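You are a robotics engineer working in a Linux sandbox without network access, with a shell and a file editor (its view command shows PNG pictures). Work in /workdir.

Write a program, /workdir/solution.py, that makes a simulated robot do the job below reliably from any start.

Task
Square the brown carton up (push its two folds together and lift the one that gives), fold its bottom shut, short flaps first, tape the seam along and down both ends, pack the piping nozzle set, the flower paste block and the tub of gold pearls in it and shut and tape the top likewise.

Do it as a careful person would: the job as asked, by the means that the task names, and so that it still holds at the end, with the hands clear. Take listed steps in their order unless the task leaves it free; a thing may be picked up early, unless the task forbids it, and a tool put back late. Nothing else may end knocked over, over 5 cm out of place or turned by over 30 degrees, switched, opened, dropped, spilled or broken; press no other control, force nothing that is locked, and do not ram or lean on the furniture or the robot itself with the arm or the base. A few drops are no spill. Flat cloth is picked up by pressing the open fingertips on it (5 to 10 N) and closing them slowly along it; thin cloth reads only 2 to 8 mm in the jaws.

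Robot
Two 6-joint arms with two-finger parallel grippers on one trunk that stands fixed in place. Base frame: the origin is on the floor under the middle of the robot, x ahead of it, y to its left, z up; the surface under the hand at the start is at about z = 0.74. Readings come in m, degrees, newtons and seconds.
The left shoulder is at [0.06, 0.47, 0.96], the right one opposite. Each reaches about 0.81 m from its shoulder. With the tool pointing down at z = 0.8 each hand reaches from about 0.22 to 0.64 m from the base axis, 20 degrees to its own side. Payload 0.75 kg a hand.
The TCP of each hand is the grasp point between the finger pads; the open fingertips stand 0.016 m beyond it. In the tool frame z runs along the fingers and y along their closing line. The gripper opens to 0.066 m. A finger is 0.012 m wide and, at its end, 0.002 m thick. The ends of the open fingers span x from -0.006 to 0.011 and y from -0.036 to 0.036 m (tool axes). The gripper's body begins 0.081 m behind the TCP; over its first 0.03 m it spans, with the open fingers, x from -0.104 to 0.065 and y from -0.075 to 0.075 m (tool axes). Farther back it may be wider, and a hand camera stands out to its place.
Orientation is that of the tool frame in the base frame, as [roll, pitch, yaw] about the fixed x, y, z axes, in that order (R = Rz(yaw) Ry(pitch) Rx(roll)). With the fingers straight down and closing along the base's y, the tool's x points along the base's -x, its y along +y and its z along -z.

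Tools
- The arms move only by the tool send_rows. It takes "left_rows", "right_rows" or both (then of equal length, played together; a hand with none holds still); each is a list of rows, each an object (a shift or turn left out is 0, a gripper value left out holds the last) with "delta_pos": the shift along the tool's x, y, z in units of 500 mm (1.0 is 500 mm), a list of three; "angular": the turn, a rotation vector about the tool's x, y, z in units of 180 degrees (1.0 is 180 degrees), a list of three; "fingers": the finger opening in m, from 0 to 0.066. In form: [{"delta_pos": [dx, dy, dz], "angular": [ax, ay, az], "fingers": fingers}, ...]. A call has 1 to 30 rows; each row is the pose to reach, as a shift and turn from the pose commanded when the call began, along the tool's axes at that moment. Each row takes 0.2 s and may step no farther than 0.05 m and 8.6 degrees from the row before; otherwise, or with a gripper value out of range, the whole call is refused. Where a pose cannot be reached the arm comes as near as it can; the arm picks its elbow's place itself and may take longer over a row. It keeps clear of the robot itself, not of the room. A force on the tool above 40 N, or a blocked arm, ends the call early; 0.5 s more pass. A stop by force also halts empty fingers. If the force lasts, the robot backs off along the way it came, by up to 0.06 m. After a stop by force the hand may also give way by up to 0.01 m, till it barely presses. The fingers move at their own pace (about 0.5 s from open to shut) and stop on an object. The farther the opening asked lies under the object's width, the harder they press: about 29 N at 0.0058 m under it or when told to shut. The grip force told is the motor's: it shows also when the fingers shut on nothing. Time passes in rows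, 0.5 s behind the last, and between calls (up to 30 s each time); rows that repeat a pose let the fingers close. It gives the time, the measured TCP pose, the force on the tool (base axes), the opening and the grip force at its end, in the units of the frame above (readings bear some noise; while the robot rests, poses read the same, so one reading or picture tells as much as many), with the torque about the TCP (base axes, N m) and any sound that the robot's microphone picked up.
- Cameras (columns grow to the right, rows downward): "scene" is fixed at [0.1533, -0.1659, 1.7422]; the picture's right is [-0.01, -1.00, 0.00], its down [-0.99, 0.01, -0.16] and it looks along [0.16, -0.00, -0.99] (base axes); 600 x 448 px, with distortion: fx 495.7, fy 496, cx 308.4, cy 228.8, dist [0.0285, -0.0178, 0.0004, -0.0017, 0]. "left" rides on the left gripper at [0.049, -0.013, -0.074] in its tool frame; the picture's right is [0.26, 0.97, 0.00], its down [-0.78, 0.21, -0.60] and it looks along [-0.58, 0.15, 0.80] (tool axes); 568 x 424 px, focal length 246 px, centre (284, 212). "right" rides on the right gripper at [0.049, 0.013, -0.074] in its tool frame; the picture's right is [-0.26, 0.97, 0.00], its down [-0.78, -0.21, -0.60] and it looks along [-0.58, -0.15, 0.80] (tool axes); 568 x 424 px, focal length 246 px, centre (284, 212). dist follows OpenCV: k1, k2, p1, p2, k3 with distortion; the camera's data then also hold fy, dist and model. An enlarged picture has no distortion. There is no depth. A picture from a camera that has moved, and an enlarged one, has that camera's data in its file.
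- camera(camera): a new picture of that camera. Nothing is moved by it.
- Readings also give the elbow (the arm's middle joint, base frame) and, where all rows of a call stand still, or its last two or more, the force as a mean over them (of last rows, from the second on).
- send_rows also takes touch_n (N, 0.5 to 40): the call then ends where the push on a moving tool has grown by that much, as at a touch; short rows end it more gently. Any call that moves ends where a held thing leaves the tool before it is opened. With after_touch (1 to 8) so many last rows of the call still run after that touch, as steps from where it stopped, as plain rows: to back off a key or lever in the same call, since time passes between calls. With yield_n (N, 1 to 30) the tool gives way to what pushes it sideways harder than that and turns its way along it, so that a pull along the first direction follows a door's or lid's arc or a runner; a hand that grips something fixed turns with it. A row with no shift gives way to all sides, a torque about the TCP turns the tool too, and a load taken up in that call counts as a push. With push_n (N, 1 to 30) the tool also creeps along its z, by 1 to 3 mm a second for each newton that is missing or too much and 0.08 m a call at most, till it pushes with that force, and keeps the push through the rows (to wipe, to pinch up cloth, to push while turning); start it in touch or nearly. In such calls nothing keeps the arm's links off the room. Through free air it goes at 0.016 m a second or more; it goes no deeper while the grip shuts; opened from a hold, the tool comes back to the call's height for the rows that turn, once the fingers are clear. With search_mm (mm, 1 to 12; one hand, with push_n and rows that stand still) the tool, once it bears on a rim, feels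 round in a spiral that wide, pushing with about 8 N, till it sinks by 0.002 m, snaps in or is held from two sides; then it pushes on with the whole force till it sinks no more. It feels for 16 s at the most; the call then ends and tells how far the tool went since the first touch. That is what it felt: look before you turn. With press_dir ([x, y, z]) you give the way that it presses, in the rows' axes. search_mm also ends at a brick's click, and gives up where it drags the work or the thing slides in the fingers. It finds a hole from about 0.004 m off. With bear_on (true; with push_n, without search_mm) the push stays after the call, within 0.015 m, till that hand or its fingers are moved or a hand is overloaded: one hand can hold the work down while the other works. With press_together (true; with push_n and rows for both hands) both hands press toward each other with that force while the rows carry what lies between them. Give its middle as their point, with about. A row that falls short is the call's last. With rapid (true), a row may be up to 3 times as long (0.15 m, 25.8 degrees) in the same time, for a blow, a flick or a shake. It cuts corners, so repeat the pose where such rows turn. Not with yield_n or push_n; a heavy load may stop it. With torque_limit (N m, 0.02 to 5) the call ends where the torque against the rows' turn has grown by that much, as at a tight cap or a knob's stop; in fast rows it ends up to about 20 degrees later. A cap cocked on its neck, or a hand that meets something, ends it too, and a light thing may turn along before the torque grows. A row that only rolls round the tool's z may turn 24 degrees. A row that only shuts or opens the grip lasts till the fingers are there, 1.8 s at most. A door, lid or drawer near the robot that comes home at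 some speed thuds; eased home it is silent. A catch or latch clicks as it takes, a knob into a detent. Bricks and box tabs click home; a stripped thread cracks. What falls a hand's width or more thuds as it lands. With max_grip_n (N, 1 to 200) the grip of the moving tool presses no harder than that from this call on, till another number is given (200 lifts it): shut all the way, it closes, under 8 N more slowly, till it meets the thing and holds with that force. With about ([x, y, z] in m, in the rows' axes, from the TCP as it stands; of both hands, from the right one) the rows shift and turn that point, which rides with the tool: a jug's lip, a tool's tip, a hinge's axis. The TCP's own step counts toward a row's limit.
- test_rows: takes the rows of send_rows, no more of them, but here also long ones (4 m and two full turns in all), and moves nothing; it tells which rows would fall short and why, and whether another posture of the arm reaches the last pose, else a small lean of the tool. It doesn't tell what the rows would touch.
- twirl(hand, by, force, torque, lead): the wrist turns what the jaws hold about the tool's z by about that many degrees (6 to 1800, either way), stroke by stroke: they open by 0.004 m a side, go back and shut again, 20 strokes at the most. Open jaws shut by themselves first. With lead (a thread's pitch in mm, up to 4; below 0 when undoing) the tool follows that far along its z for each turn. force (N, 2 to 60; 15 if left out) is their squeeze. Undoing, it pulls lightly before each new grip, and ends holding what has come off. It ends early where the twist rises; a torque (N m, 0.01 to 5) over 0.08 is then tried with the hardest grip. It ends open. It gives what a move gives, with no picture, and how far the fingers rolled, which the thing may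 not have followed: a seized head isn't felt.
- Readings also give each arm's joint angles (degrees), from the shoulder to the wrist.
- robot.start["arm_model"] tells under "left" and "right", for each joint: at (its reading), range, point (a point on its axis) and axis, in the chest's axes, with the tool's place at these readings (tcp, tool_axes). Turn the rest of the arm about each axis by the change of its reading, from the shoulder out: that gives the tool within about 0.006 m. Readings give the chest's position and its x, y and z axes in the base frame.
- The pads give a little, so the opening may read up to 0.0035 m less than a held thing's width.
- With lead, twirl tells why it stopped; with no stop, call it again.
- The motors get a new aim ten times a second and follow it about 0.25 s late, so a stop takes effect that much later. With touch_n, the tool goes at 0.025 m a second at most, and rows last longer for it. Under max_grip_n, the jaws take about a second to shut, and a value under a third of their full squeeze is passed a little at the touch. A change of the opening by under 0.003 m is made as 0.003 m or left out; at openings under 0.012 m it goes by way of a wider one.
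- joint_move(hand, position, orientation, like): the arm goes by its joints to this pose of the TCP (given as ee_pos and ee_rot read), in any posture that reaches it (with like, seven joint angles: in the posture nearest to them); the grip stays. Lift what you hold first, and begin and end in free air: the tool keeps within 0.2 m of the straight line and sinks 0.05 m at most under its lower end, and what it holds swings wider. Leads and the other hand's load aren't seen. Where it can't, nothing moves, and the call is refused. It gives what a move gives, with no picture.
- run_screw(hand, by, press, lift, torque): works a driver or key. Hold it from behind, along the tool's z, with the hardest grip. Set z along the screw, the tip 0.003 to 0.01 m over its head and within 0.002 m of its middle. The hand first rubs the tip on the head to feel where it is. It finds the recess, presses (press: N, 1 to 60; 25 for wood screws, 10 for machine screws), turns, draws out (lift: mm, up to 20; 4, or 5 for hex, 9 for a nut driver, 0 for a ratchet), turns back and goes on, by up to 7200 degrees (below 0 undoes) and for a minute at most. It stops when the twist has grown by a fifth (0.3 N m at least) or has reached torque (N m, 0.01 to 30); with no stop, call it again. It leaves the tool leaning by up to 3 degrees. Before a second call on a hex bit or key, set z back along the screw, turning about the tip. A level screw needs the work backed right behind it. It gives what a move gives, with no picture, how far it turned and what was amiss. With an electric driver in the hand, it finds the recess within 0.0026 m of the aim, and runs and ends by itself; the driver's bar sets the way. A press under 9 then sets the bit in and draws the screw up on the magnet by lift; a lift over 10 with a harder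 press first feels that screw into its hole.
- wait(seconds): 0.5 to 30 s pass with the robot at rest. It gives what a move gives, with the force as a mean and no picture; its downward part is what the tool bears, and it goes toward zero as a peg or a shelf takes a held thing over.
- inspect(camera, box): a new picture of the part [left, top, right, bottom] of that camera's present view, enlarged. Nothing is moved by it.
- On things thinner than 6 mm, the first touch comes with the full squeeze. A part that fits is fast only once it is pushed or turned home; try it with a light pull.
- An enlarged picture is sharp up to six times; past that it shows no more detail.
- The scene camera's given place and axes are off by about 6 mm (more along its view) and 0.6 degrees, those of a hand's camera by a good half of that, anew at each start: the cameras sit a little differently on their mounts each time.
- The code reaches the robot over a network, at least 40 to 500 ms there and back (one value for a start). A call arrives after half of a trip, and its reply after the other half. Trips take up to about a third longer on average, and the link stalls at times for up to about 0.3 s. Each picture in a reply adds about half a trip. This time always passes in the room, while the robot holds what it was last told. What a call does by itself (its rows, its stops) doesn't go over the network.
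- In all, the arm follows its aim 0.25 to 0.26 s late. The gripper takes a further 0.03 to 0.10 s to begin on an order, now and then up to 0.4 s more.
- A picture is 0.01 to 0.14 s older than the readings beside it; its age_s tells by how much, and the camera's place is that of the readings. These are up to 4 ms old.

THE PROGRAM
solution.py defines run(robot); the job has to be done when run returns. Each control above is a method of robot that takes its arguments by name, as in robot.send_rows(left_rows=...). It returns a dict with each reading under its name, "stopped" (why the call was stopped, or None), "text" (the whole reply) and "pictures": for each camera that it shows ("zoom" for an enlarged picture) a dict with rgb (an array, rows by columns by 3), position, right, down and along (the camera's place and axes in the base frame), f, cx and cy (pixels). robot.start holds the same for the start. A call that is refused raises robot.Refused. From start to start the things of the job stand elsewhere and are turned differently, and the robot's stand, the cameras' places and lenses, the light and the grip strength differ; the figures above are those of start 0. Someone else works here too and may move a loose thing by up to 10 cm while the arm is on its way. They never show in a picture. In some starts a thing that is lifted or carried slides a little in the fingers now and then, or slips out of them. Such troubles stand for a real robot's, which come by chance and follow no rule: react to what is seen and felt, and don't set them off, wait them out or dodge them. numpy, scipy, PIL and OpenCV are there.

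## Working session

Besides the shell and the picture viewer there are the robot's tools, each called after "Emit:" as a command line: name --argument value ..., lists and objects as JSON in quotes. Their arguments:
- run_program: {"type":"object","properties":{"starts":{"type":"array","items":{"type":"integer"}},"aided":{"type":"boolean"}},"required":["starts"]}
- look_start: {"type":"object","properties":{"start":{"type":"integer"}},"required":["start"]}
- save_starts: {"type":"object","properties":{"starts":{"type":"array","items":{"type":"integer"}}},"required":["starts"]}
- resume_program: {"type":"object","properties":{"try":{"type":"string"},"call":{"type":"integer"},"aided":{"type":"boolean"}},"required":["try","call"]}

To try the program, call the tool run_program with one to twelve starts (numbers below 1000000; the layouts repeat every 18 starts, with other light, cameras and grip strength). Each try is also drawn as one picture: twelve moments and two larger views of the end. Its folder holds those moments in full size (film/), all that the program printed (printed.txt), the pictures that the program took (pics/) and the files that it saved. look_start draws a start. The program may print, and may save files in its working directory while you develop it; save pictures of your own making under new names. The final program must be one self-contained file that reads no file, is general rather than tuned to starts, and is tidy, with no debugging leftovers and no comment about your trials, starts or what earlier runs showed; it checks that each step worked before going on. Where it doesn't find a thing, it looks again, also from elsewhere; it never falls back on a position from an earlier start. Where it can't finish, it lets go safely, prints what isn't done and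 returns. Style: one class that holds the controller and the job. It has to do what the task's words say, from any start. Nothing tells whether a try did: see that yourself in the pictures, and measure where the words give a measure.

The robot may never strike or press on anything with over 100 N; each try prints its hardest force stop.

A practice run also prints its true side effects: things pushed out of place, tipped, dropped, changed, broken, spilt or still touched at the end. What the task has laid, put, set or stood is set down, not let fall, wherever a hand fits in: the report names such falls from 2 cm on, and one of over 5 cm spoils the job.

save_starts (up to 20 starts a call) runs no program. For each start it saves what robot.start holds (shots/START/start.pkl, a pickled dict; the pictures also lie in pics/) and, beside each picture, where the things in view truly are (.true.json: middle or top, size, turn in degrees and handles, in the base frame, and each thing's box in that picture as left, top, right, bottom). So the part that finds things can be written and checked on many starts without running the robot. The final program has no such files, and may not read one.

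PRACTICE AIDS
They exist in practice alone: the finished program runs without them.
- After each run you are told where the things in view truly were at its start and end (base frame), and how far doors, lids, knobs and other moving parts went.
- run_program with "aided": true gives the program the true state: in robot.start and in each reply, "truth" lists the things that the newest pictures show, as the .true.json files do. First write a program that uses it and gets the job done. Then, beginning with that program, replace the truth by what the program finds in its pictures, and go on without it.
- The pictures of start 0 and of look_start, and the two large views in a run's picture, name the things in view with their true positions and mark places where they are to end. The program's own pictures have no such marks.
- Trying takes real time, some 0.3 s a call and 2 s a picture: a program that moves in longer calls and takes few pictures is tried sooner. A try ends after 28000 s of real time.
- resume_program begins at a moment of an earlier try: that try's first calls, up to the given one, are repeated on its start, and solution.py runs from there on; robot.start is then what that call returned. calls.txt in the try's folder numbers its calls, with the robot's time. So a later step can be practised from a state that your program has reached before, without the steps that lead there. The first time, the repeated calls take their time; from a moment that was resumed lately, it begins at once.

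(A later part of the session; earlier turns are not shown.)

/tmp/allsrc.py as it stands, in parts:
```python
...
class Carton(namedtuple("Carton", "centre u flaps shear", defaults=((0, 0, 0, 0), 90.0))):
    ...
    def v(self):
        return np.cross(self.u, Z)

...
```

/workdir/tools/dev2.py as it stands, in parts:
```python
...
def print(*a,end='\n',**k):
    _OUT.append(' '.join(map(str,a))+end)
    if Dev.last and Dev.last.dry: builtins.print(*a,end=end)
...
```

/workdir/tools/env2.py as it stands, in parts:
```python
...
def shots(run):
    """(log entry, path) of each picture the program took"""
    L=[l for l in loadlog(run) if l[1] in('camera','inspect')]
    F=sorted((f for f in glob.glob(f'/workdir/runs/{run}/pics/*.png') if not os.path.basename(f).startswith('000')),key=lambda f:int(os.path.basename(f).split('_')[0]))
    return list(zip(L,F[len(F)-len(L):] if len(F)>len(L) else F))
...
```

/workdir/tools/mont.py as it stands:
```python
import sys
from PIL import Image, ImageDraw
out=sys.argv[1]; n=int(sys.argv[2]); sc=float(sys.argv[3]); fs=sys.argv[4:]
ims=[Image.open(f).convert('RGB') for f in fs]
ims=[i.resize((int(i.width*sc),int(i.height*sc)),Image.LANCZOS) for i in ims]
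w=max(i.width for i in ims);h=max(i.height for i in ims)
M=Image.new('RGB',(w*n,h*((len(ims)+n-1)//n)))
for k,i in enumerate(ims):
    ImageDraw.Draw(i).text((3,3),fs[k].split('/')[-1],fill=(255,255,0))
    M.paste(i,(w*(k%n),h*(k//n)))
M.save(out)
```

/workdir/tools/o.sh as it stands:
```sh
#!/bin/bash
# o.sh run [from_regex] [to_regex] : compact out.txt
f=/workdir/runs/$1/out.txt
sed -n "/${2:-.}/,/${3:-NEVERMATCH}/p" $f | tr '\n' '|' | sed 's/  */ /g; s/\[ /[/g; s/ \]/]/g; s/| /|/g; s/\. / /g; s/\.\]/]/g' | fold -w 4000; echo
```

```bash
cd /workdir && tools/o.sh 062_start4 "MARK 2 " | cut -c1-2200; echo; tools/o.sh 062_start26 "MARK 2 " "MARK 2shut" | cut -c1-1500; echo; tools/o.sh 062_start1 "MARK 1 " | cut -c1-2600; echo;  tools/o.sh 062_start17 "." "MARK 1 " | cut -c1-900;  tools/o.sh 062_start21 "." "MARK 1 " | cut -c1-900; ls runs/062_start31/pics | grep png | paste -sd' '
```

```text
MARK 2 134 t244|136 box [337 -79] g47 err [5 2 0] 0.3 sh87/87 [0 0 -5 0] s0.94 BB-7|138 conf [0 1 0] 0.82 0.85|146 box [333 -71] g50 err [4 1 0] 0.5 sh86/86 [0 22 -5 0] s0.93 BB-7 LB20|148 conf [0 0 0] 0.92 0.92|152 box [333 -71] g50 err [4 2 -1] 0.4 sh86/86 [0 22 -5 0] s0.92 BB-7 LB20|21/r59/d0/l2 33/r59/d-1/l3 44/r58/d-5/l5 53/r58/d-6/l11 69/r56/d-6/l10 86/r58/d-1/l9 102/r53/d2/l12 114/r51/d4/l15 123/r50/d6/l16 130/r50/d8/l18 135/r48/d10/l20 145/r49/d10/l18 156/r47/d5/l12 170 box [322 -70] g50 err [2 1 -2] 0.4 sh91/90 [0 93 -5 0] s0.94 BB-11 LB85|172 conf [0 0 0] 0.76 0.79|180 box [324 -130] g36 err [5 0 -1] 0.3 sh90/91 [0 93 0 0] s0.82 LB85|-2/r59/d0/l2 7/r60/d0/l8 17/r59/d0/l14 34/r59/d0/l14 47/r59/d0/l13 60/r58/d-1/l11 76/r58/d-1/l7 91/r56/d-1/l5 107/r52/d-1/l6 121/r51/d-1/l9 135/r48/d1/l11 151/r44/d1/l10 154/r45/d1/l10 198 box [328 -125] g36 err [6 4 -3] 0.0 sh91/91 [0 93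 0 92] s0.76 BB-3 LB85 RB91|-3/r60/d-1/l1 4/r59/d-8/l3 11/r59/d-13/l5 19/r58/d-14/l6 32/r58/d-12/l6 49/r58/d-2/l8 63/r52/d-1/l12 78/r48/d-2/l13 93/r47/d-5/l7 -7/r51/d0/l5 1/r51/d0/l13 14/r52/d0/l15 24/r53/d0/l19 34/r55/d0/l22 42/r45/d0/l27 49/r41/d0/l33 51/r38/d-0/l42 56/r37/d-0/l54 57/r38/d-0/l59 56/r38/d-1/l60 shut: the back flap does not go down|227 box [343 -131] g44 err [9 7 0] -4.2 sh92/88 [47 93 25 92] s0.56 BB4 FB52 LB89 RB91|!right hand out of reach, approached as far as the arm can: row 14 (row 14: joint 5 at its end (1 is at the sho 229 conf [0 0 0] 0.54 0.58|shut: the flap is not in the jaws|!right hand out of reach, approached as far as the arm can: row 6 (row 6: joint 5 at its end (1 is at the shoul !right hand out of reach, approached as far as the arm can: row 1 (row 1: joint 5 at its end (1 is at the shoul !right hand out of reach, approached as far as the arm can: row 8 (row 8: joint 5 at its end (1 is at the shoul 238 box [339 -136] g49 err [5 2 0] -0.0 sh88/88 [47 93 25 92] s0.85 BB4 FB52 LB89 RB91|!left hand out of reach, approached as far as the arm can: row 6 (row 6: the arm is stretched; short by 0.006 m 240 conf [2 3 -3] 0.66 0.46|shut: the flap is not in the jaws|!right hand out of reach, approached as far as the arm can: row 9 (row 9: joint 5 at its end (1 is at 

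MARK 2 133 t251|135 box [324 -75] g45 err [9 -2 0] -0.5 sh87/87 [0 0 -5 0] s0.62 BB-6|137 conf [-1 2 -2] 0.52 0.61|145 box [325 -74] g47 err [10 -1 0] -0.4 sh88/87 [0 22 -5 0] s0.81 BB-6 LB22|147 conf [0 0 0] 0.84 0.84|151 box [326 -73] g47 err [9 -1 0] -0.6 sh88/87 [0 22 -5 0] s0.74 BB-6 LB22|19/r57/d0/l4 33/r60/d-1/l4 44/r59/d-3/l7 57/r57/d-3/l10 71/r56/d-3/l12 86/r54/d-3/l11 104/r50/d-2/l11 115/r51/d3/l12 124/r50/d6/l14 128/r50/d9/l16 136/r50/d10/l17 140/r48/d12/l19 142/r45/d13/l22 144/r43/d10/l27 170 box [320 -69] g47 err [9 -1 -1] -0.4 sh92/92 [0 85 -5 0] s0.87 BB-6 LB84|172 conf [-1 -1 0] 0.80 0.86|180 box [303 -148] g31 err [9 -3 0] 0.0 sh91/91 [0 85 0 0] s0.87 LB84|-1/r60/d0/l0 10/r58/d0/l5 18/r58/d0/l14 37/r61/d-0/l11 48/r60/d-0/l11 63/r60/d-0/l9 79/r58/d-0/l6 88/r57/d-0/l12 96/r56/d0/l22 96/r55/d1/l37 shut: a short flap does not go in|198 box [311 -178] g24 err [9 -2 0] 0.1 sh89/89 [0 85 0 56] s0.74 BB-6 LB84 RB54|200 conf [0 0 0] 0.78 0.80|208 box [306 -144] g33 err [10 -1 -1] -0.2 sh89/89 [0 85 0 56] s0.61 LB84 RB46|54/r58/d0/l2 68/r56/d0/l4 82/r54/d-0/l3 98/r54/d-0/l3 112/r52/d0/l4 126/r51/d-0/l7 143/r46/d0/l6 154/r45/d1/l8 221 box [307 -145] g31 err [11 2 -4] -1.2 sh92/92 [0 85 0 91] s0.67 BB-3 LB84 RB93|-8/r59/d-5/l3 -2/r59/d-11/l5 3/r59/d-16/l6 9/r58/d-18/l6 17/r57/d-17/l7 32/r58/d-9/l8 45/r55/d-7/l7 53/r53/d-5/l16 71/r50/d-3/l11 86/r47/d-3/l9 92/r49/d-3/l9 -0/r49/d0/l4 1/r50/d0/l13 13/r51/d1/l18 23/r54/d1/l21 31/r56/d0/l25 36/r49/d0/l32 39/r43/d-0/l41 42/r43/

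MARK 1 77 t164|81 tube [363 -90 93 2] err [2 -0 0 3] s0.98|83 conf [0 0 0] 1.00 1.00|88 felt 8 7 96 conf [0 0 0] 0.99 1.00|102 felt 8 13 -0.1/9.2 -1.6/10.8 0.2/6.8 0.8/8.2 0.3/9.6 1.1/7.9 1.1/9.1 113 13 sh 34.2 t 0 y -92.0 c [337 -36 742] d 15 Le[-3 -4 4] Re[2 2 1]|123 tube [276 -396 162 2] err [-68 4 89 -84] s0.00|square_up: the carton does not stay open|132 tube [276 -396 162 2] err [-68 4 89 -84] s0.78|STOP 133 row 12 (right hand): the force on the tool passed its limit|square_up: stopped in row 12 (right hand): the force on the tool passed its limit at 48 N (the readings are from after the stop)|tie l tie r 144 tube [398 -384 -3 2] err [73 -24 -90 -87] s0.82|146 conf [-7 140 3] 0.00 0.65|square_up: the carton has been moved|square_up: the flat carton is not seen|162 tube [330 -246 4 90] err [22 42 -90 -13] s0.46|MARK 1tube 162 t298|165 conf [-4 0 -1] 0.46 0.44|square_up: the flap is not in the jaws|FAIL Setback('the flap is not in the jaws') ['stand_up:1412', 'check_pinch:1449', 'check_grip:1009', 'expect:2098', 'expect:1006']|

25 cal [10 -1 -0]|26 seek leaf [10 -1 0] 1.8|!right hand out of reach, approached as far as the arm can: row 25 (row 25: joint 6 at its end (1 is at the sho 30 seek tape [11 -2 0] 2.1|32 seek pipi [11 -1 0] 3.3|34 seek flow [10 -3 0] 3.0|36 seek tub [12 0 0] 2.8|40 hover flow [11 0 -2] 2.6|STOP 43 row 5 (left hand): the held thing left the tool; the comman|park: stopped in row 5 (left hand): the held thing left the tool|tie l 52 hover flow [11 0 -2] 2.6|63 hover pipi [13 -1 0] 2.9|74 hover tub [11 1 0] 1.1|tie r 87 hover tape [8 0 0] 1.7|MARK 1 92 t188|96 tube [330 -101 90 2] err [10 -1 -0 3] s0.82|98 conf [0 -1 0] 1.00 1.00|104 felt 9 11 112 conf [0 1 0] 1.00 1.00|118 felt 10 13 -0.2/9.2 -1.0/10.0 0.6/7.0 1.5/7.8 1.4/9.2 1.6/8.8 0.6/10.2 129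 13 sh 33.8 t 0 y -90.0 c [317 -42 742] d 14 Le[-3 -3 3] Re[2 1 1]|137 tube [326 -47 90 92] err [10 0 0 93] s0.99|MARK 1tube 137 t268|139 conf [0 0 
0,47>78,1,46 !rip 92,47>92,1,46 98,47>98,1,47 !rip 104,47>103,0,47 110,47>109,-1,47 116,43>112,0,46 122,37>115,2,45 128,31>123,3,40 134,31>146,-7,15 |349 T-55/0/0 146,38>147,-1,36 358 felt 24 |359 T-55/-3/0 123,38>121,-4,40o22.8 !rip |360 T-55/-4.3/0 123,37>125,-1,34o23.4 TRUE [122 -2 37] th-53 dw [0 0 0] box [7 -11 0] 0 |362 T-55/-3.6/0 123,28>121,-1,34o23.1 !rip |363 T-55/-4/0 123,19>124,-1,19o23.4 |364 T-55/-3.6/0 123,10>124,2,12o23.4 TRUE [120 1 16] th-56 dw [0 0 1] box [7 -10 0] 1 !rip |366 T-55/-3.6/0 123,1>124,2,4o23.4 |367 T-55/-3.6/0 123,-8>124,1,-5o23.4 |368 T-45/-3.4/0 123,-8>124,-1,-4o23.4 !snap |369 T-38/-3.4/0 123,-8>126,0,-3o23.4 374 held [0 -1 -1] [8 0 1] 2.5|380 box [332 -147] g48 err [11 1 0] -0.5 sh93/92 [90 90 90 90] s0.96 BB90 FB90 LB90 RB93|382 tape l [3 3 3 3 3 3 3 3 3] [5 5 5 5 5 5 3 0]|384 tape r [3 3 3 3 3 3 3 3 3] [5 5 5 4 5 5 5 0]|386 box [332 -147] g47 err [1
0 T27/0/5 -94,59>-96,3,57 !rip |601 T24/2/8 -92,57>-88,-2,54o22.1 TRUE [-77 -11 63] th26 dw [0 -2 -3] box [6 -8 -2] 1 !rip |603 T8/1.5/8 -40,54>-34,-3,53o22.8 |604 T8/0/8 -40,53>-36,-2,53 !rip !rip |607 T-12/0.5/7.5 -25,53>-20,10,60o22.4 |608 T-34/0.5/7.5 -12,60>0,4,59o21.8 |609 T-55/0.5/7.5 0,59>10,1,48o22.8 610 roll [3 -7] 2.0 !rip |611 T-55/0.5/6.78571 25,48>29,2,46o23.8 !rip |612 T-55/0.5/5.71429 45,46>48,1,44o23.8 !rip 65,44>67,1,44o23.8 !rip |614 T-55/0/5.5 80,44>81,0,44 !rip 92,44>93,0,44 98,44>97,0,44 104,44>105,1,44 !rip 110,44>110,1,44 116,40>120,0,42 122,34>123,3,41 128,28>140,-5,15 |622 T-55/0/0 140,38>138,-3,39 625 felt 5 |626 T-55/-3/0 133,38>120,-2,40o22.8 TRUE [120 -4 42] th-56 dw [1 -2 -1] box [6 -8 -2] 1 |628 T-55/-4.3/0 133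,37>120,2,44o22.8 |629 T-55/-4.3/0 133,28>120,2,36o22.8 |630 T-55/-4.3/0 133,19>119,2,26o22.8 TRUE [122 -2 27] th-55 dw [1 -3 -1] box [5 -8 -2] 1 |6
 -123,26>-121,-2,28o26.1 -123,34>-119,-1,39o26.7 |783 T30/3.5/0 -123,42>-79,1,76o21.8 791 felt 20 !rip |792 T27/0/5 -93,56>-96,4,54 !rip |793 T24/2/8 -92,54>-88,-2,52o22.1 TRUE [-76 -11 64] th27 dw [-1 -1 -3] box [6 -8 -2] 2 !rip, rip |795 T8/1.5/8 -40,52>-35,-3,53o22.4 |796 T8/0/8 -40,53>-38,-3,51 !rip |799 T-12/0.5/7.5 -25,53>-20,7,57o22.1 |800 T-34/0.5/7.5 -12,57>-1,5,56o22.1 !rip |801 T-55/0.5/7.5 0,56>7,0,47o22.8 802 roll [6 -6] 1.9 |803 T-55/0.5/6.78571 25,47>30,2,43o23.8 !rip |804 T-55/0.5/5.71429 45,43>48,3,41o24.1 !rip |805 T-55/0.5/5.5 65,41>66,1,40o24.1 !rip |806 T-55/0/5.5 80,40>80,1,41 !rip 92,40>91,0,40 98,40>97,1,40 104,40>103,0,40 !rip 110,40>107,0,40 116,36>113,1,39 122,30>119,1,34 128,24>125,1,29 134,24>148,-7,10 |815 T-55/0/0 148,37>148,-4,35 817 felt 2 |818 T-55/-3/0 143,37>128,-1,43o22.8 |819 T-55/-4.3/0 143,36>123,3,43o22.8 TRUE [128 -4 44] th-55 dw [-2 -3 -2] box [
25 cal [4 0 1]|26 seek leaf [4 4 0] 1.9|28 seek tape [5 1 0] 2.4|30 seek pipi [2 1 0] 3.2|32 seek flow [2 0 0] 2.9|34 seek tub [3 3 0] 2.8|38 hover flow [2 1 -1] 2.6|STOP 41 row 5 (left hand): the held thing left the tool; the comman|park: stopped in row 5 (left hand): the held thing left the tool|tie l 50 hover flow [3 0 -2] 2.6|61 hover pipi [3 0 0] 2.9|72 hover tub [4 1 0] 2.2|tie r 85 hover tape [2 -1 0] 1.8|MARK 1 90 t172|94 tube [400 -130 106 2] err [4 0 1 3] s0.98|96 conf [0 -1 0] 1.00 1.00|102 felt 8 9 110 conf [0 0 0] 0.97 0.97|116 felt 11 12 0.2/8.7 -0.7/10.1 0.5/7.7 1.1/8.3 0.9/9.4 1.2/8.8 0.9/9.4 127 13 sh 33.4 t 0 y -90.0 c [361 -41 742] d 14 Le[-4 -3 2] Re[3 0 0]|135 tube [361 -54 90 92] err [3 3 0 93] s0.96|MARK 1tube 135 t250|137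 conf [0 0 0] 0.91 0.94|145 box [335 -77] g48 err [5 3 0] 0.3 sh87/87 [0 0 -5 0] s0.81 BB-8|MARK 2 145 t272|147 box [335 -77] g48 err [5 3 0] 0.3
[5 5 5 5 5 5 4 0]|331 tape r [4 4 4 4 4 4 4 4 4] [6 6 6 7 7 7 7 1]|333 box [345 -132] g52 err [3 2 0] 0.3 sh92/92 [90 90 90 90] s0.98 BB90 FB90 LB90 RB90|MARK 3 333 t567|335 box [345 -132] g52 err [3 2 0] 0.3 sh92/92 [90 90 90 90] s0.98 BB90 FB90 LB90 RB90|337 conf [0 0 0] 0.98 0.98|342 box [343 -8] g88 err [2 1 0] 0.4 sh92/92 [90 90 90 90] s0.99 BB90 FB90 LB90 RB90|344 conf [0 0 0] 0.96 0.97|347 span 156|348 span 155|350 span 155|355 box [335 -5] g90 err [3 2 2] 0.5 sh87/92 [0 0 0 0] s0.79 BB90 FB90 RB90|MARK 4 355 t610|357 box [334 -5] g90 err [3 2 2] 0.6 sh87/92 [0 0 0 0] s0.82 BB90 FB90 RB90|361 side [2 -2 0] -1.6 0.79|364 side [3 -2 0] -0.5 0.95|366 box [334 -5] g90 err [3 2 2] 0.5 sh87/92 [0 0 0 0] s0.83 BB90 FB90 RB90|368 conf [-1 -1 -1] 0.75 0.75|376 box [330 51] g49 err [2 3 2] 0.5 sh87/92 [-14 0 -14 0] s0.94 BT-14 FB90 FT-13 LB90 RB90|378 box [330 51] g49 err [2 3 2] 0.5 sh87/9
 T-55/0/0 150,47>150,-3,44 578 felt 3 |579 T-55/-3/0 148,47>134,-1,52o22.4 TRUE [137 0 39] th-56 dw [3 0 -1] box [1 -4 -2] 0 |581 T-55/-4.5/0 148,46>123,4,55o22.4 |582 T-55/-4.5/0 148,37>122,3,47o22.4 |583 T-55/-4.5/0 148,28>121,1,38o22.4 TRUE [124 1 26] th-57 dw [3 0 -1] box [1 -4 -2] 0 |585 T-55/-4.5/0 148,19>123,1,30o22.4 |586 T-55/-4.5/0 148,10>122,0,21o22.4 |587 T-55/-4.5/0 148,1>122,0,11o22.4 TRUE [124 0 -1] th-57 dw [3 0 -1] box [1 -4 -2] 0 |589 T-45/-4/0 148,1>121,0,9o22.4 |590 T-38/-4/0 148,1>115,0,11o22.0 !snap |591 T-31/-4/0 148,1>118,2,7o22.0 595 held [2 11 -1] [10 -7 -41] 2.3|601 box [337 -157] g46 err [3 1 2] 0.2 sh87/92 [90 90 90 90] s1.00 BB90 BT90 FT90 LT90 RT90|603 tape l [3 3 3 3 3 3 3 3 3] [1 0 0 -1 -1 1 1 1]|605 tape r [4 4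 4 4 4 4 4 4 4] [7 7 7 7 7 7 7 6]|607 box [337 -157] g46 err [3 1 2] 0.3 sh87/92 [90 90 90 90] s0.98 BT90 FT90 LT90 RT90|tape_seam: the tape does 
000_left.png 000_right.png 000_scene.png 003_scene.png 004_zoom.png 011_scene.png 012_zoom.png 019_scene.png 020_zoom.png
```

```bash
cd /workdir && ls runs/062_start1/pics | grep png | awk -F_ '$1>125 && $1<150' | paste -sd' '; python3 - <<'E'
exec(open('/workdir/tools/env2.py').read())
F={l[0]:f for l,f in shots('062_start1')}
print({k:v[-12:] for k,v in F.items() if 110<k<135})
os.system(f"python3 tools/mont.py /tmp/a.png 2 0.9 {F[max(k for k in F if k<123 and 'zoom' in F[k] and k>113)] if 0 else F[[k for k in F if 113<k<=123][0]]} {F[123]} runs/062_start31/pics/003_scene.png runs/062_start31/pics/004_zoom.png")
E
```

```text
138_scene.png 147_zoom.png 148_scene.png 149_zoom.png
{113: '38_scene.png', 121: '147_zoom.png', 122: '48_scene.png', 123: '149_zoom.png', 130: '156_zoom.png', 131: '57_scene.png', 132: '158_zoom.png'}
```

View /tmp/a.png

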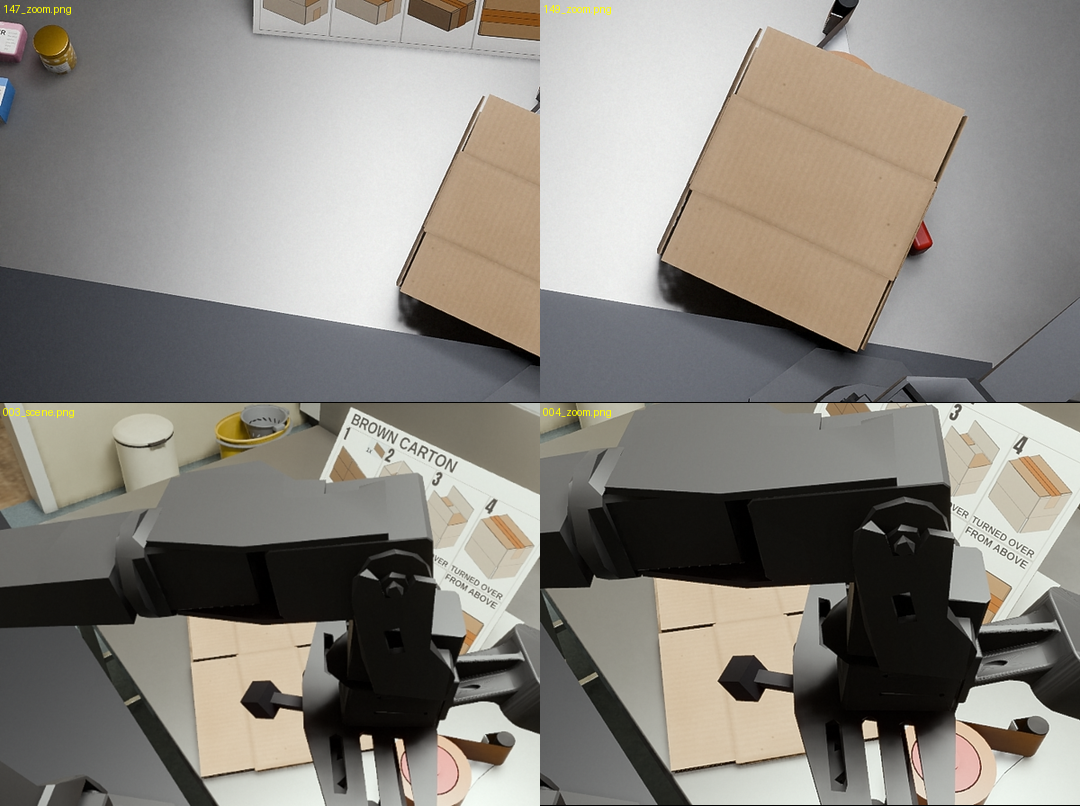

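```bash
cd /workdir; wc -l src/*.py; cp -r src /tmp/src_ctx14; cat src/a_geom.py src/b_things.py
```

```text
   200 src/a_geom.py
   118 src/b_things.py
   238 src/b_vision.py
    72 src/b_w_calib.py
   205 src/b_x_match.py
   268 src/c_ctrl.py
   107 src/d_survey.py
    97 src/e_items.py
   139 src/f_square.py
   142 src/g_flaps.py
   246 src/h_tape.py
    76 src/i_turn.py
    61 src/j_job.py
     4 src/z_run.py
  1973 total
"""Square up a flat carton, tape its bottom, pack three things into it and tape its top."""
from collections import namedtuple
from itertools import cycle, product

import cv2
import numpy as np
from scipy.optimize import least_squares
from scipy.spatial.transform import Rotation

X, Y, Z = np.eye(3)
ZERO = np.zeros(3)
HANDS = ("left", "right")
SIDE = {"left": 1, "right": -1}
TABLE = 0.74


# ---------------------------------------------------------------- geometry

def vec(*values):
    return np.array(values, float)


def unit(a):
    return np.asarray(a, float) / np.linalg.norm(a)


def level(a):
    """The horizontal part of a vector."""
    return a * vec(1, 1, 0)


def sind(degrees):
    return np.sin(np.radians(degrees))


def cosd(degrees):
    return np.cos(np.radians(degrees))


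def tand(degrees):
    return np.tan(np.radians(degrees))


def heading(degrees):
    return vec(cosd(degrees), sind(degrees), 0)


def bearing(a):
    return np.degrees(np.arctan2(a[1], a[0]))


def wrap(degrees, period=360):
    return (degrees + period / 2) % period - period / 2


def spin(axis, degrees):
    return Rotation.from_rotvec(np.radians(degrees) * unit(axis)).as_matrix()


def turn_between(a, b):
    """Rotation vector, in the axes of a, that turns orientation a into b."""
    return Rotation.from_matrix(a.T @ b).as_rotvec()


def axes(z, x):
    """The orientation with this z axis and its x axis as near to x as can be."""
    z = unit(z)
    x = unit(x - z * (x @ z))
    return np.column_stack([x, np.cross(z, x), z])


# ---------------------------------------------------------------- the arms

UPPER_ARM, ELBOW_OFFSET, FOREARM, HAND = 0.30594, np.radians(11.31), 0.3, 0.1997
STIFFNESS = vec(70, 265, 227, 40, 37, 8)                # N m / rad
FRICTION = vec(0.13, 1.27, 1.23, 0.07, 0.14, 0.03)      # N m
LOAD_FRICTION = vec(0.05, 0.24, 0.11, 0.1, 0, 0)        # and this share of a joint's load
SAG = vec(0, 0.47, 0.2, 0.3, 0.18, 0)                   # the share of the arm's weight that bends a joint
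TIP = vec(0.0025, 0, 0.016)                             # the fingertips, in tool axes
OPEN = 0.066

# A wanted state of a hand: TCP, orientation, opening, the force it exerts and where (tool axes).
Goal = namedtuple("Goal", "p R fingers force at", defaults=(None, ZERO, TIP))


def tip_goal(point, R, fingers=None, force=ZERO, at=TIP):
    """The goal that puts a point of the hand, the middle of the fingertips unless told, at this place."""
    return Goal(point - R @ at, R, fingers, force, at)


def leaning(towards, degrees, x):
    """Fingers down, the wrist leaning this way; the tool's x axis (the camera's side) as near to x as can be."""
    return axes(-Z * cosd(degrees) - unit(towards) * sind(degrees), x)


def shifted(goal, by):
    return goal._replace(p=goal.p + by)


def about_y(a):
    return np.array([[np.cos(a), 0, np.sin(a)], [0, 1, 0], [-np.sin(a), 0, np.cos(a)]])


def about_z(a):
    return np.array([[np.cos(a), -np.sin(a), 0], [np.sin(a), np.cos(a), 0], [0, 0, 1]])


def shoulder(hand):
    return vec(0.06, 0.47 * SIDE[hand], 0.96)


def forward(hand, q):
    """TCP, orientation, and a point on and the axis of each joint."""
    m, base = -SIDE[hand], shoulder(hand)
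    waist = about_z(m * q[0])
    elbow = base + waist @ about_y(q[1] + ELBOW_OFFSET)[:, 2] * UPPER_ARM
    fore = waist @ about_y(q[1] + q[2])
    wrist = elbow + fore[:, 2] * FOREARM
    rolled = fore @ about_z(m * q[3])
    bent = rolled @ about_y(q[4])
    R = bent @ about_z(m * q[5])
    points = np.array([base, base, elbow, wrist, wrist, wrist])
    joint_axes = np.array([m * Z, waist[:, 1], waist[:, 1], m * fore[:, 2], rolled[:, 1], m * bent[:, 2]])
    return wrist + R[:, 2] * HAND, R, points, joint_axes


def jacobian(hand, q):
    p, _, points, joint_axes = forward(hand, q)
    return np.vstack([np.cross(joint_axes, p - points).T, joint_axes.T])


def own_weight(hand, q):
    """The torque with which each joint holds the arm up."""
    _, R, points, joint_axes = forward(hand, q)
    masses = ((9, points[2], 2), (10, points[3], 3), (10, points[3] + 0.1 * R[:, 2], 6))
    return sum((np.cross(place - points, weight * Z) * joint_axes).sum(1) * (np.arange(6) < joints) for weight, place, joints in masses)


def stretch(hand, p, R):
    """Distance from shoulder to wrist at this pose."""
    return np.linalg.norm(p - R[:, 2] * HAND - shoulder(hand))


def inverse(hand, p, R, near=None):
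    """Joint angles for a pose: those nearest to `near`, else those with the wrist bent down."""
    m, w = -SIDE[hand], p - R[:, 2] * HAND - shoulder(hand)
    d = min(np.linalg.norm(w), UPPER_ARM + FOREARM - 0.002)
    waist, slope = m * np.arctan2(w[1], w[0]), np.arctan2(np.hypot(w[0], w[1]), w[2])
    upper = slope - np.arccos((UPPER_ARM ** 2 + d * d - FOREARM ** 2) / (2 * UPPER_ARM * d)) - ELBOW_OFFSET
    fore = slope + np.arccos((FOREARM ** 2 + d * d - UPPER_ARM ** 2) / (2 * FOREARM * d))
    M = (about_z(m * waist) @ about_y(fore)).T @ R
    both = [vec(waist, upper, fore - upper, m * np.arctan2(s * M[1, 2], s * M[0, 2]),
                s * np.arccos(np.clip(M[2, 2], -1, 1)), m * np.arctan2(s * M[2, 1], -s * M[2, 0])) for s in (1, -1)]
    if near is None:
        return both[0]
    for q in both:
        q[[3, 5]] += 2 * np.pi * np.round((near - q)[[3, 5]] / (2 * np.pi))
    return min(both, key=lambda q: np.abs(q - near).sum())



# Points on the gripper's rail, housing, camera and open fingers, in tool axes.
BODY = np.array([(x, y, -0.079) for x in (-0.025, 0.025) for y in np.linspace(-0.075, 0.075, 7)]
                + [(x, m * y, z) for m in (-1, 1) for x, y, z in (
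                    (-0.065, 0.022, -0.09), (-0.104, 0.022, -0.09), (-0.121, 0.022, -0.12), (0.065, 0.026, -0.062),
                    (-0.03, 0.06, -0.045), (0.02, 0.06, -0.045), (0, 0.047, -0.02), (0, 0.036, 0.016))])
BASE_EDGE = vec(0.174, 0.86)                            # x and z of the upper front edge of the robot's base


def base_gap(goal):
    """How far the gripper is from the robot's base."""
    return np.linalg.norm(np.maximum((goal.p + BODY @ goal.R.T)[:, ::2] - BASE_EDGE, 0), axis=1).min()


def workable(hand, goal, gap=0.015, reach=0.55):
    """Whether the arm gets to this pose in a good posture and clear of the base."""
    q = np.degrees(inverse(hand, goal.p, goal.R))
    return stretch(hand, goal.p, goal.R) < reach and base_gap(goal) > gap and 14 < q[4] < 120 and max(abs(q[[3, 5]])) < 163


def outward(hand, point):
    """The horizontal direction from the shoulder to a point."""
    return unit(level(point - shoulder(hand)))


def looking_at(hand, point, azimuth, tilt, roll, distance=0.27):
    """A pose from which the hand's camera sees the point; the angles are taken from the arm's own direction."""
    m = SIDE[hand]
    way = spin(Z, m * azimuth) @ outward(hand, point)
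    R = leaning(-way, tilt, -way) @ spin(Z, m * roll)
    p = point - R @ (distance * vec(-0.58, 0.15 * m, 0.8) + vec(0.049, -0.013 * m, -0.074))
    p[2] = max(p[2], point[2] + 0.175)
    while stretch(hand, p, R) > 0.53:
        p = p - 0.01 * outward(hand, p - R[:, 2] * HAND)
    while base_gap(Goal(p, R)) < 0.045:
        p = p + 0.005 * (X + Z)
    return Goal(p, R)


REST = {"left": Goal(vec(0.27, 0.50, 1.08), axes(-Z, -X)), "right": Goal(vec(0.22, -0.62, 1.12), axes(-Z, vec(-1, 0.8, 0)))}

# ---------------------------------------------------------------- the things

HALF_LENGTH, HALF_WIDTH, CARD = 0.105, 0.075, 0.0035    # the carton, inside
SHORT_HINGE, LONG_HINGE, FLAP = 0.047, 0.051, 0.075     # hinges above its middle, length of the flaps
SLOT = 0.002                                            # a flap is shorter than its wall at each side
ON_FLAPS, ON_BOTTOM = TABLE + 0.126, TABLE + 0.0545     # height of its middle


FRONT, LEFT, BACK, RIGHT = range(4)                     # walls and flaps, by where they stand

# How a hand pinches a flap: how far from its middle, and leaning how much along it towards its camera's side.
Pinch = namedtuple("Pinch", "hand flap along lean")
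HOLD_FRONT, HOLD_BACK = Pinch("right", FRONT, -0.045, -25), Pinch("left", BACK, 0.045, 25)
HOLDS, BENDS = (HOLD_FRONT, HOLD_BACK), (Pinch("right", FRONT, -0.04, 8), Pinch("left", BACK, 0.045, 8))
BEND_LEFT = Pinch("right", LEFT, 0.0, -15)

# Where the carton stands (x, y, bearing) on a cramped and on a roomy table, by purpose and by whether it is upright.
SPOTS = {("folding", False): ((0.325, -0.078, 134), (0.337, -0.078, 137)),
         ("closing", False): ((0.297, -0.15, 121), (0.325, -0.125, 127)),
         ("taping", False): ((0.32, -0.15, 134), (0.345, -0.135, 139)),
         ("turning", False): ((0.34, -0.01, 175), (0.34, -0.01, 175)),
         ("packing", True): ((0.335, 0.05, 140), (0.335, 0.05, 140)),
         ("folding", True): ((0.32, -0.11, 125), (0.35, -0.075, 137)),
         ("closing", True): ((0.297, -0.165, 119), (0.34, -0.15, 123)),
         ("taping", True): ((0.315, -0.16, 131), (0.355, -0.15, 135))}


class Carton(namedtuple("Carton", "centre u flaps shear", defaults=((0, 0, 0, 0), 90.0))):
    """A standing carton: u runs along its seam to the left, v across it to the back; its upper flaps' angles."""

    @property
    def v(self):
        return np.cross(self.u, Z)

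    def at(self, along, across, up):
        return self.centre + along * self.u + across * self.v + up * Z

    def hinge(self, flap):
        """The middle of an upper flap's hinge, and the outward normal of its wall."""
        slant = sind(self.shear) * self.v - cosd(self.shear) * self.u
        side = 1 if flap in (LEFT, BACK) else -1
        if flap in (FRONT, BACK):
            return self.centre + side * HALF_WIDTH * slant + LONG_HINGE * Z, side * self.v
        return self.centre + side * HALF_LENGTH * self.u + SHORT_HINGE * Z, side * np.cross(Z, slant)

    def on_flap(self, flap, angle, radius, along=0.0, off=CARD / 2):
        """A point on an upper flap at this angle: so far from its hinge, along it and off its inner face."""
        hinge, out = self.hinge(flap)
        sideways = self.u if flap in (FRONT, BACK) else np.cross(out, Z) * np.sign(out @ self.u)
        return hinge + along * sideways + radius * (Z * cosd(angle) - out * sind(angle)) + off * (out * cosd(angle) + Z * sind(angle))

    def folded(self, flap, angle):
        return self._replace(flaps=tuple(angle if k == flap else a for k, a in enumerate(self.flaps)))

    def near(self, other, distance, degrees):
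        return np.linalg.norm(self.centre - other.centre) < distance and self.u @ other.u > cosd(degrees)

    def moved(self, x):
        return self._replace(centre=vec(x[0], x[1], self.centre[2]), u=heading(x[2]))

    def blocks(self):
        lower = (0 if self.centre[2] > ON_BOTTOM + 0.03 else 90,) * 4
        return [b @ np.array([self.u, self.v, Z]) + self.centre for b in carton_blocks(self.shear, lower, self.flaps)]


def carton_blocks(shear=90.0, bottom=(0, 0, 0, 0), top=(0, 0, 0, 0)):
    """Walls and flaps (front, left, back, right; flaps in degrees from open) in the carton's own axes:
    x along the front wall to the left, y from it to the back wall, z from bottom to top."""
    slant = vec(-cosd(shear), sind(shear), 0)
    corner, blocks = -HALF_LENGTH * X - HALF_WIDTH * slant, []
    for i, (way, length, hinge) in enumerate([(X, 2 * HALF_LENGTH, LONG_HINGE), (slant, 2 * HALF_WIDTH, SHORT_HINGE),
                                              (-X, 2 * HALF_LENGTH, LONG_HINGE), (-slant, 2 * HALF_WIDTH, SHORT_HINGE)]):
        out = np.cross(way, Z)
        blocks.append(block(corner - hinge * Z, length * way, 2 * hinge * Z, CARD * out))
        for end, angle in ((-Z, bottom[i]), (Z, top[i])):
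            blocks.append(block(corner + hinge * end + SLOT * way, (length - 2 * SLOT) * way,
                                FLAP * (end * cosd(angle) - out * sind(angle)), CARD * (out * cosd(angle) + end * sind(angle))))
        corner = corner + length * way
    return blocks


def lying_shape(x):
    """The carton on its front wall; x: that wall's middle (x, y), the bearing of its length, the shear."""
    u = heading(x[2])
    R = np.column_stack([u, Z, np.cross(u, Z)])
    middle = vec(x[0], x[1], TABLE + CARD) + R @ vec(-cosd(x[3]), sind(x[3]), 0) * HALF_WIDTH
    return [b @ R.T + middle for b in carton_blocks(x[3])]


def flat_shape(x):
    return lying_shape(np.r_[x[:3], 2.0])



NOZZLES, PASTE, TUB, GUN, LEAFLET = "piping nozzle set", "flower paste block", "tub of gold pearls", "tape gun", "leaflet"
LEAFLET_LEAN = 30
ITEMS = {NOZZLES: (0.09, 0.052, 0.04, 1.0), PASTE: (0.085, 0.05, 0.034, 2.0), TUB: (0.048, 0.048, 0.064, 0.8)}  # size, weight

# The tape gun, in its own axes from the middle of its roll: x towards the nose, z out of its upper side as it lies.
GUN_LOAD, GUN_LEVEL = (5.2, vec(0.032, -0.015, -0.1)), TABLE + 0.029    # its weight, and where the wrist feels that
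ROLLER, GUN_GRIP, HANDLE_TOP = vec(0.1055, -0.0625, 0), vec(-0.0815, -0.0275, -0.003), vec(-0.1255, -0.0275, 0.016)
ROLLING = LONG_HINGE + CARD + 0.012                     # the roller on the shut flaps, above the carton's middle
GUN_BODY = np.array([c + r * heading(a) + z * Z for c, r in ((ZERO, 0.054), (ROLLER, 0.012), (vec(-0.178, -0.0275, 0), 0.011))
                     for a in range(0, 360, 30) for z in (-0.028, 0.028)])


def gun_grasp(gun, slant):
    """The hand on the handle of the gun as it lies at (x, y, bearing): upright, to drag it, or with the
    camera towards its nose and the fingers slanting that way, which keeps it from sagging when lifted."""
    R = spin(Z, gun[2])
    return Goal(vec(*gun[:2], GUN_LEVEL) + R @ GUN_GRIP, R @ (axes(-Z, -X) if slant is None else axes(vec(sind(slant), 0, -cosd(slant)), X)))


def leaflet_gap(leaflet, points):
    """How far points stay from the leaflet, whose foot has its middle at (x, y, bearing)."""
    x, y, z = ((points - vec(*leaflet[:2], TABLE)) @ spin(Z, leaflet[2])).T
    return np.max([z * sind(LEAFLET_LEAN) - y * cosd(LEAFLET_LEAN), np.abs(x) - 0.21, z - 0.265], 0).min()
```

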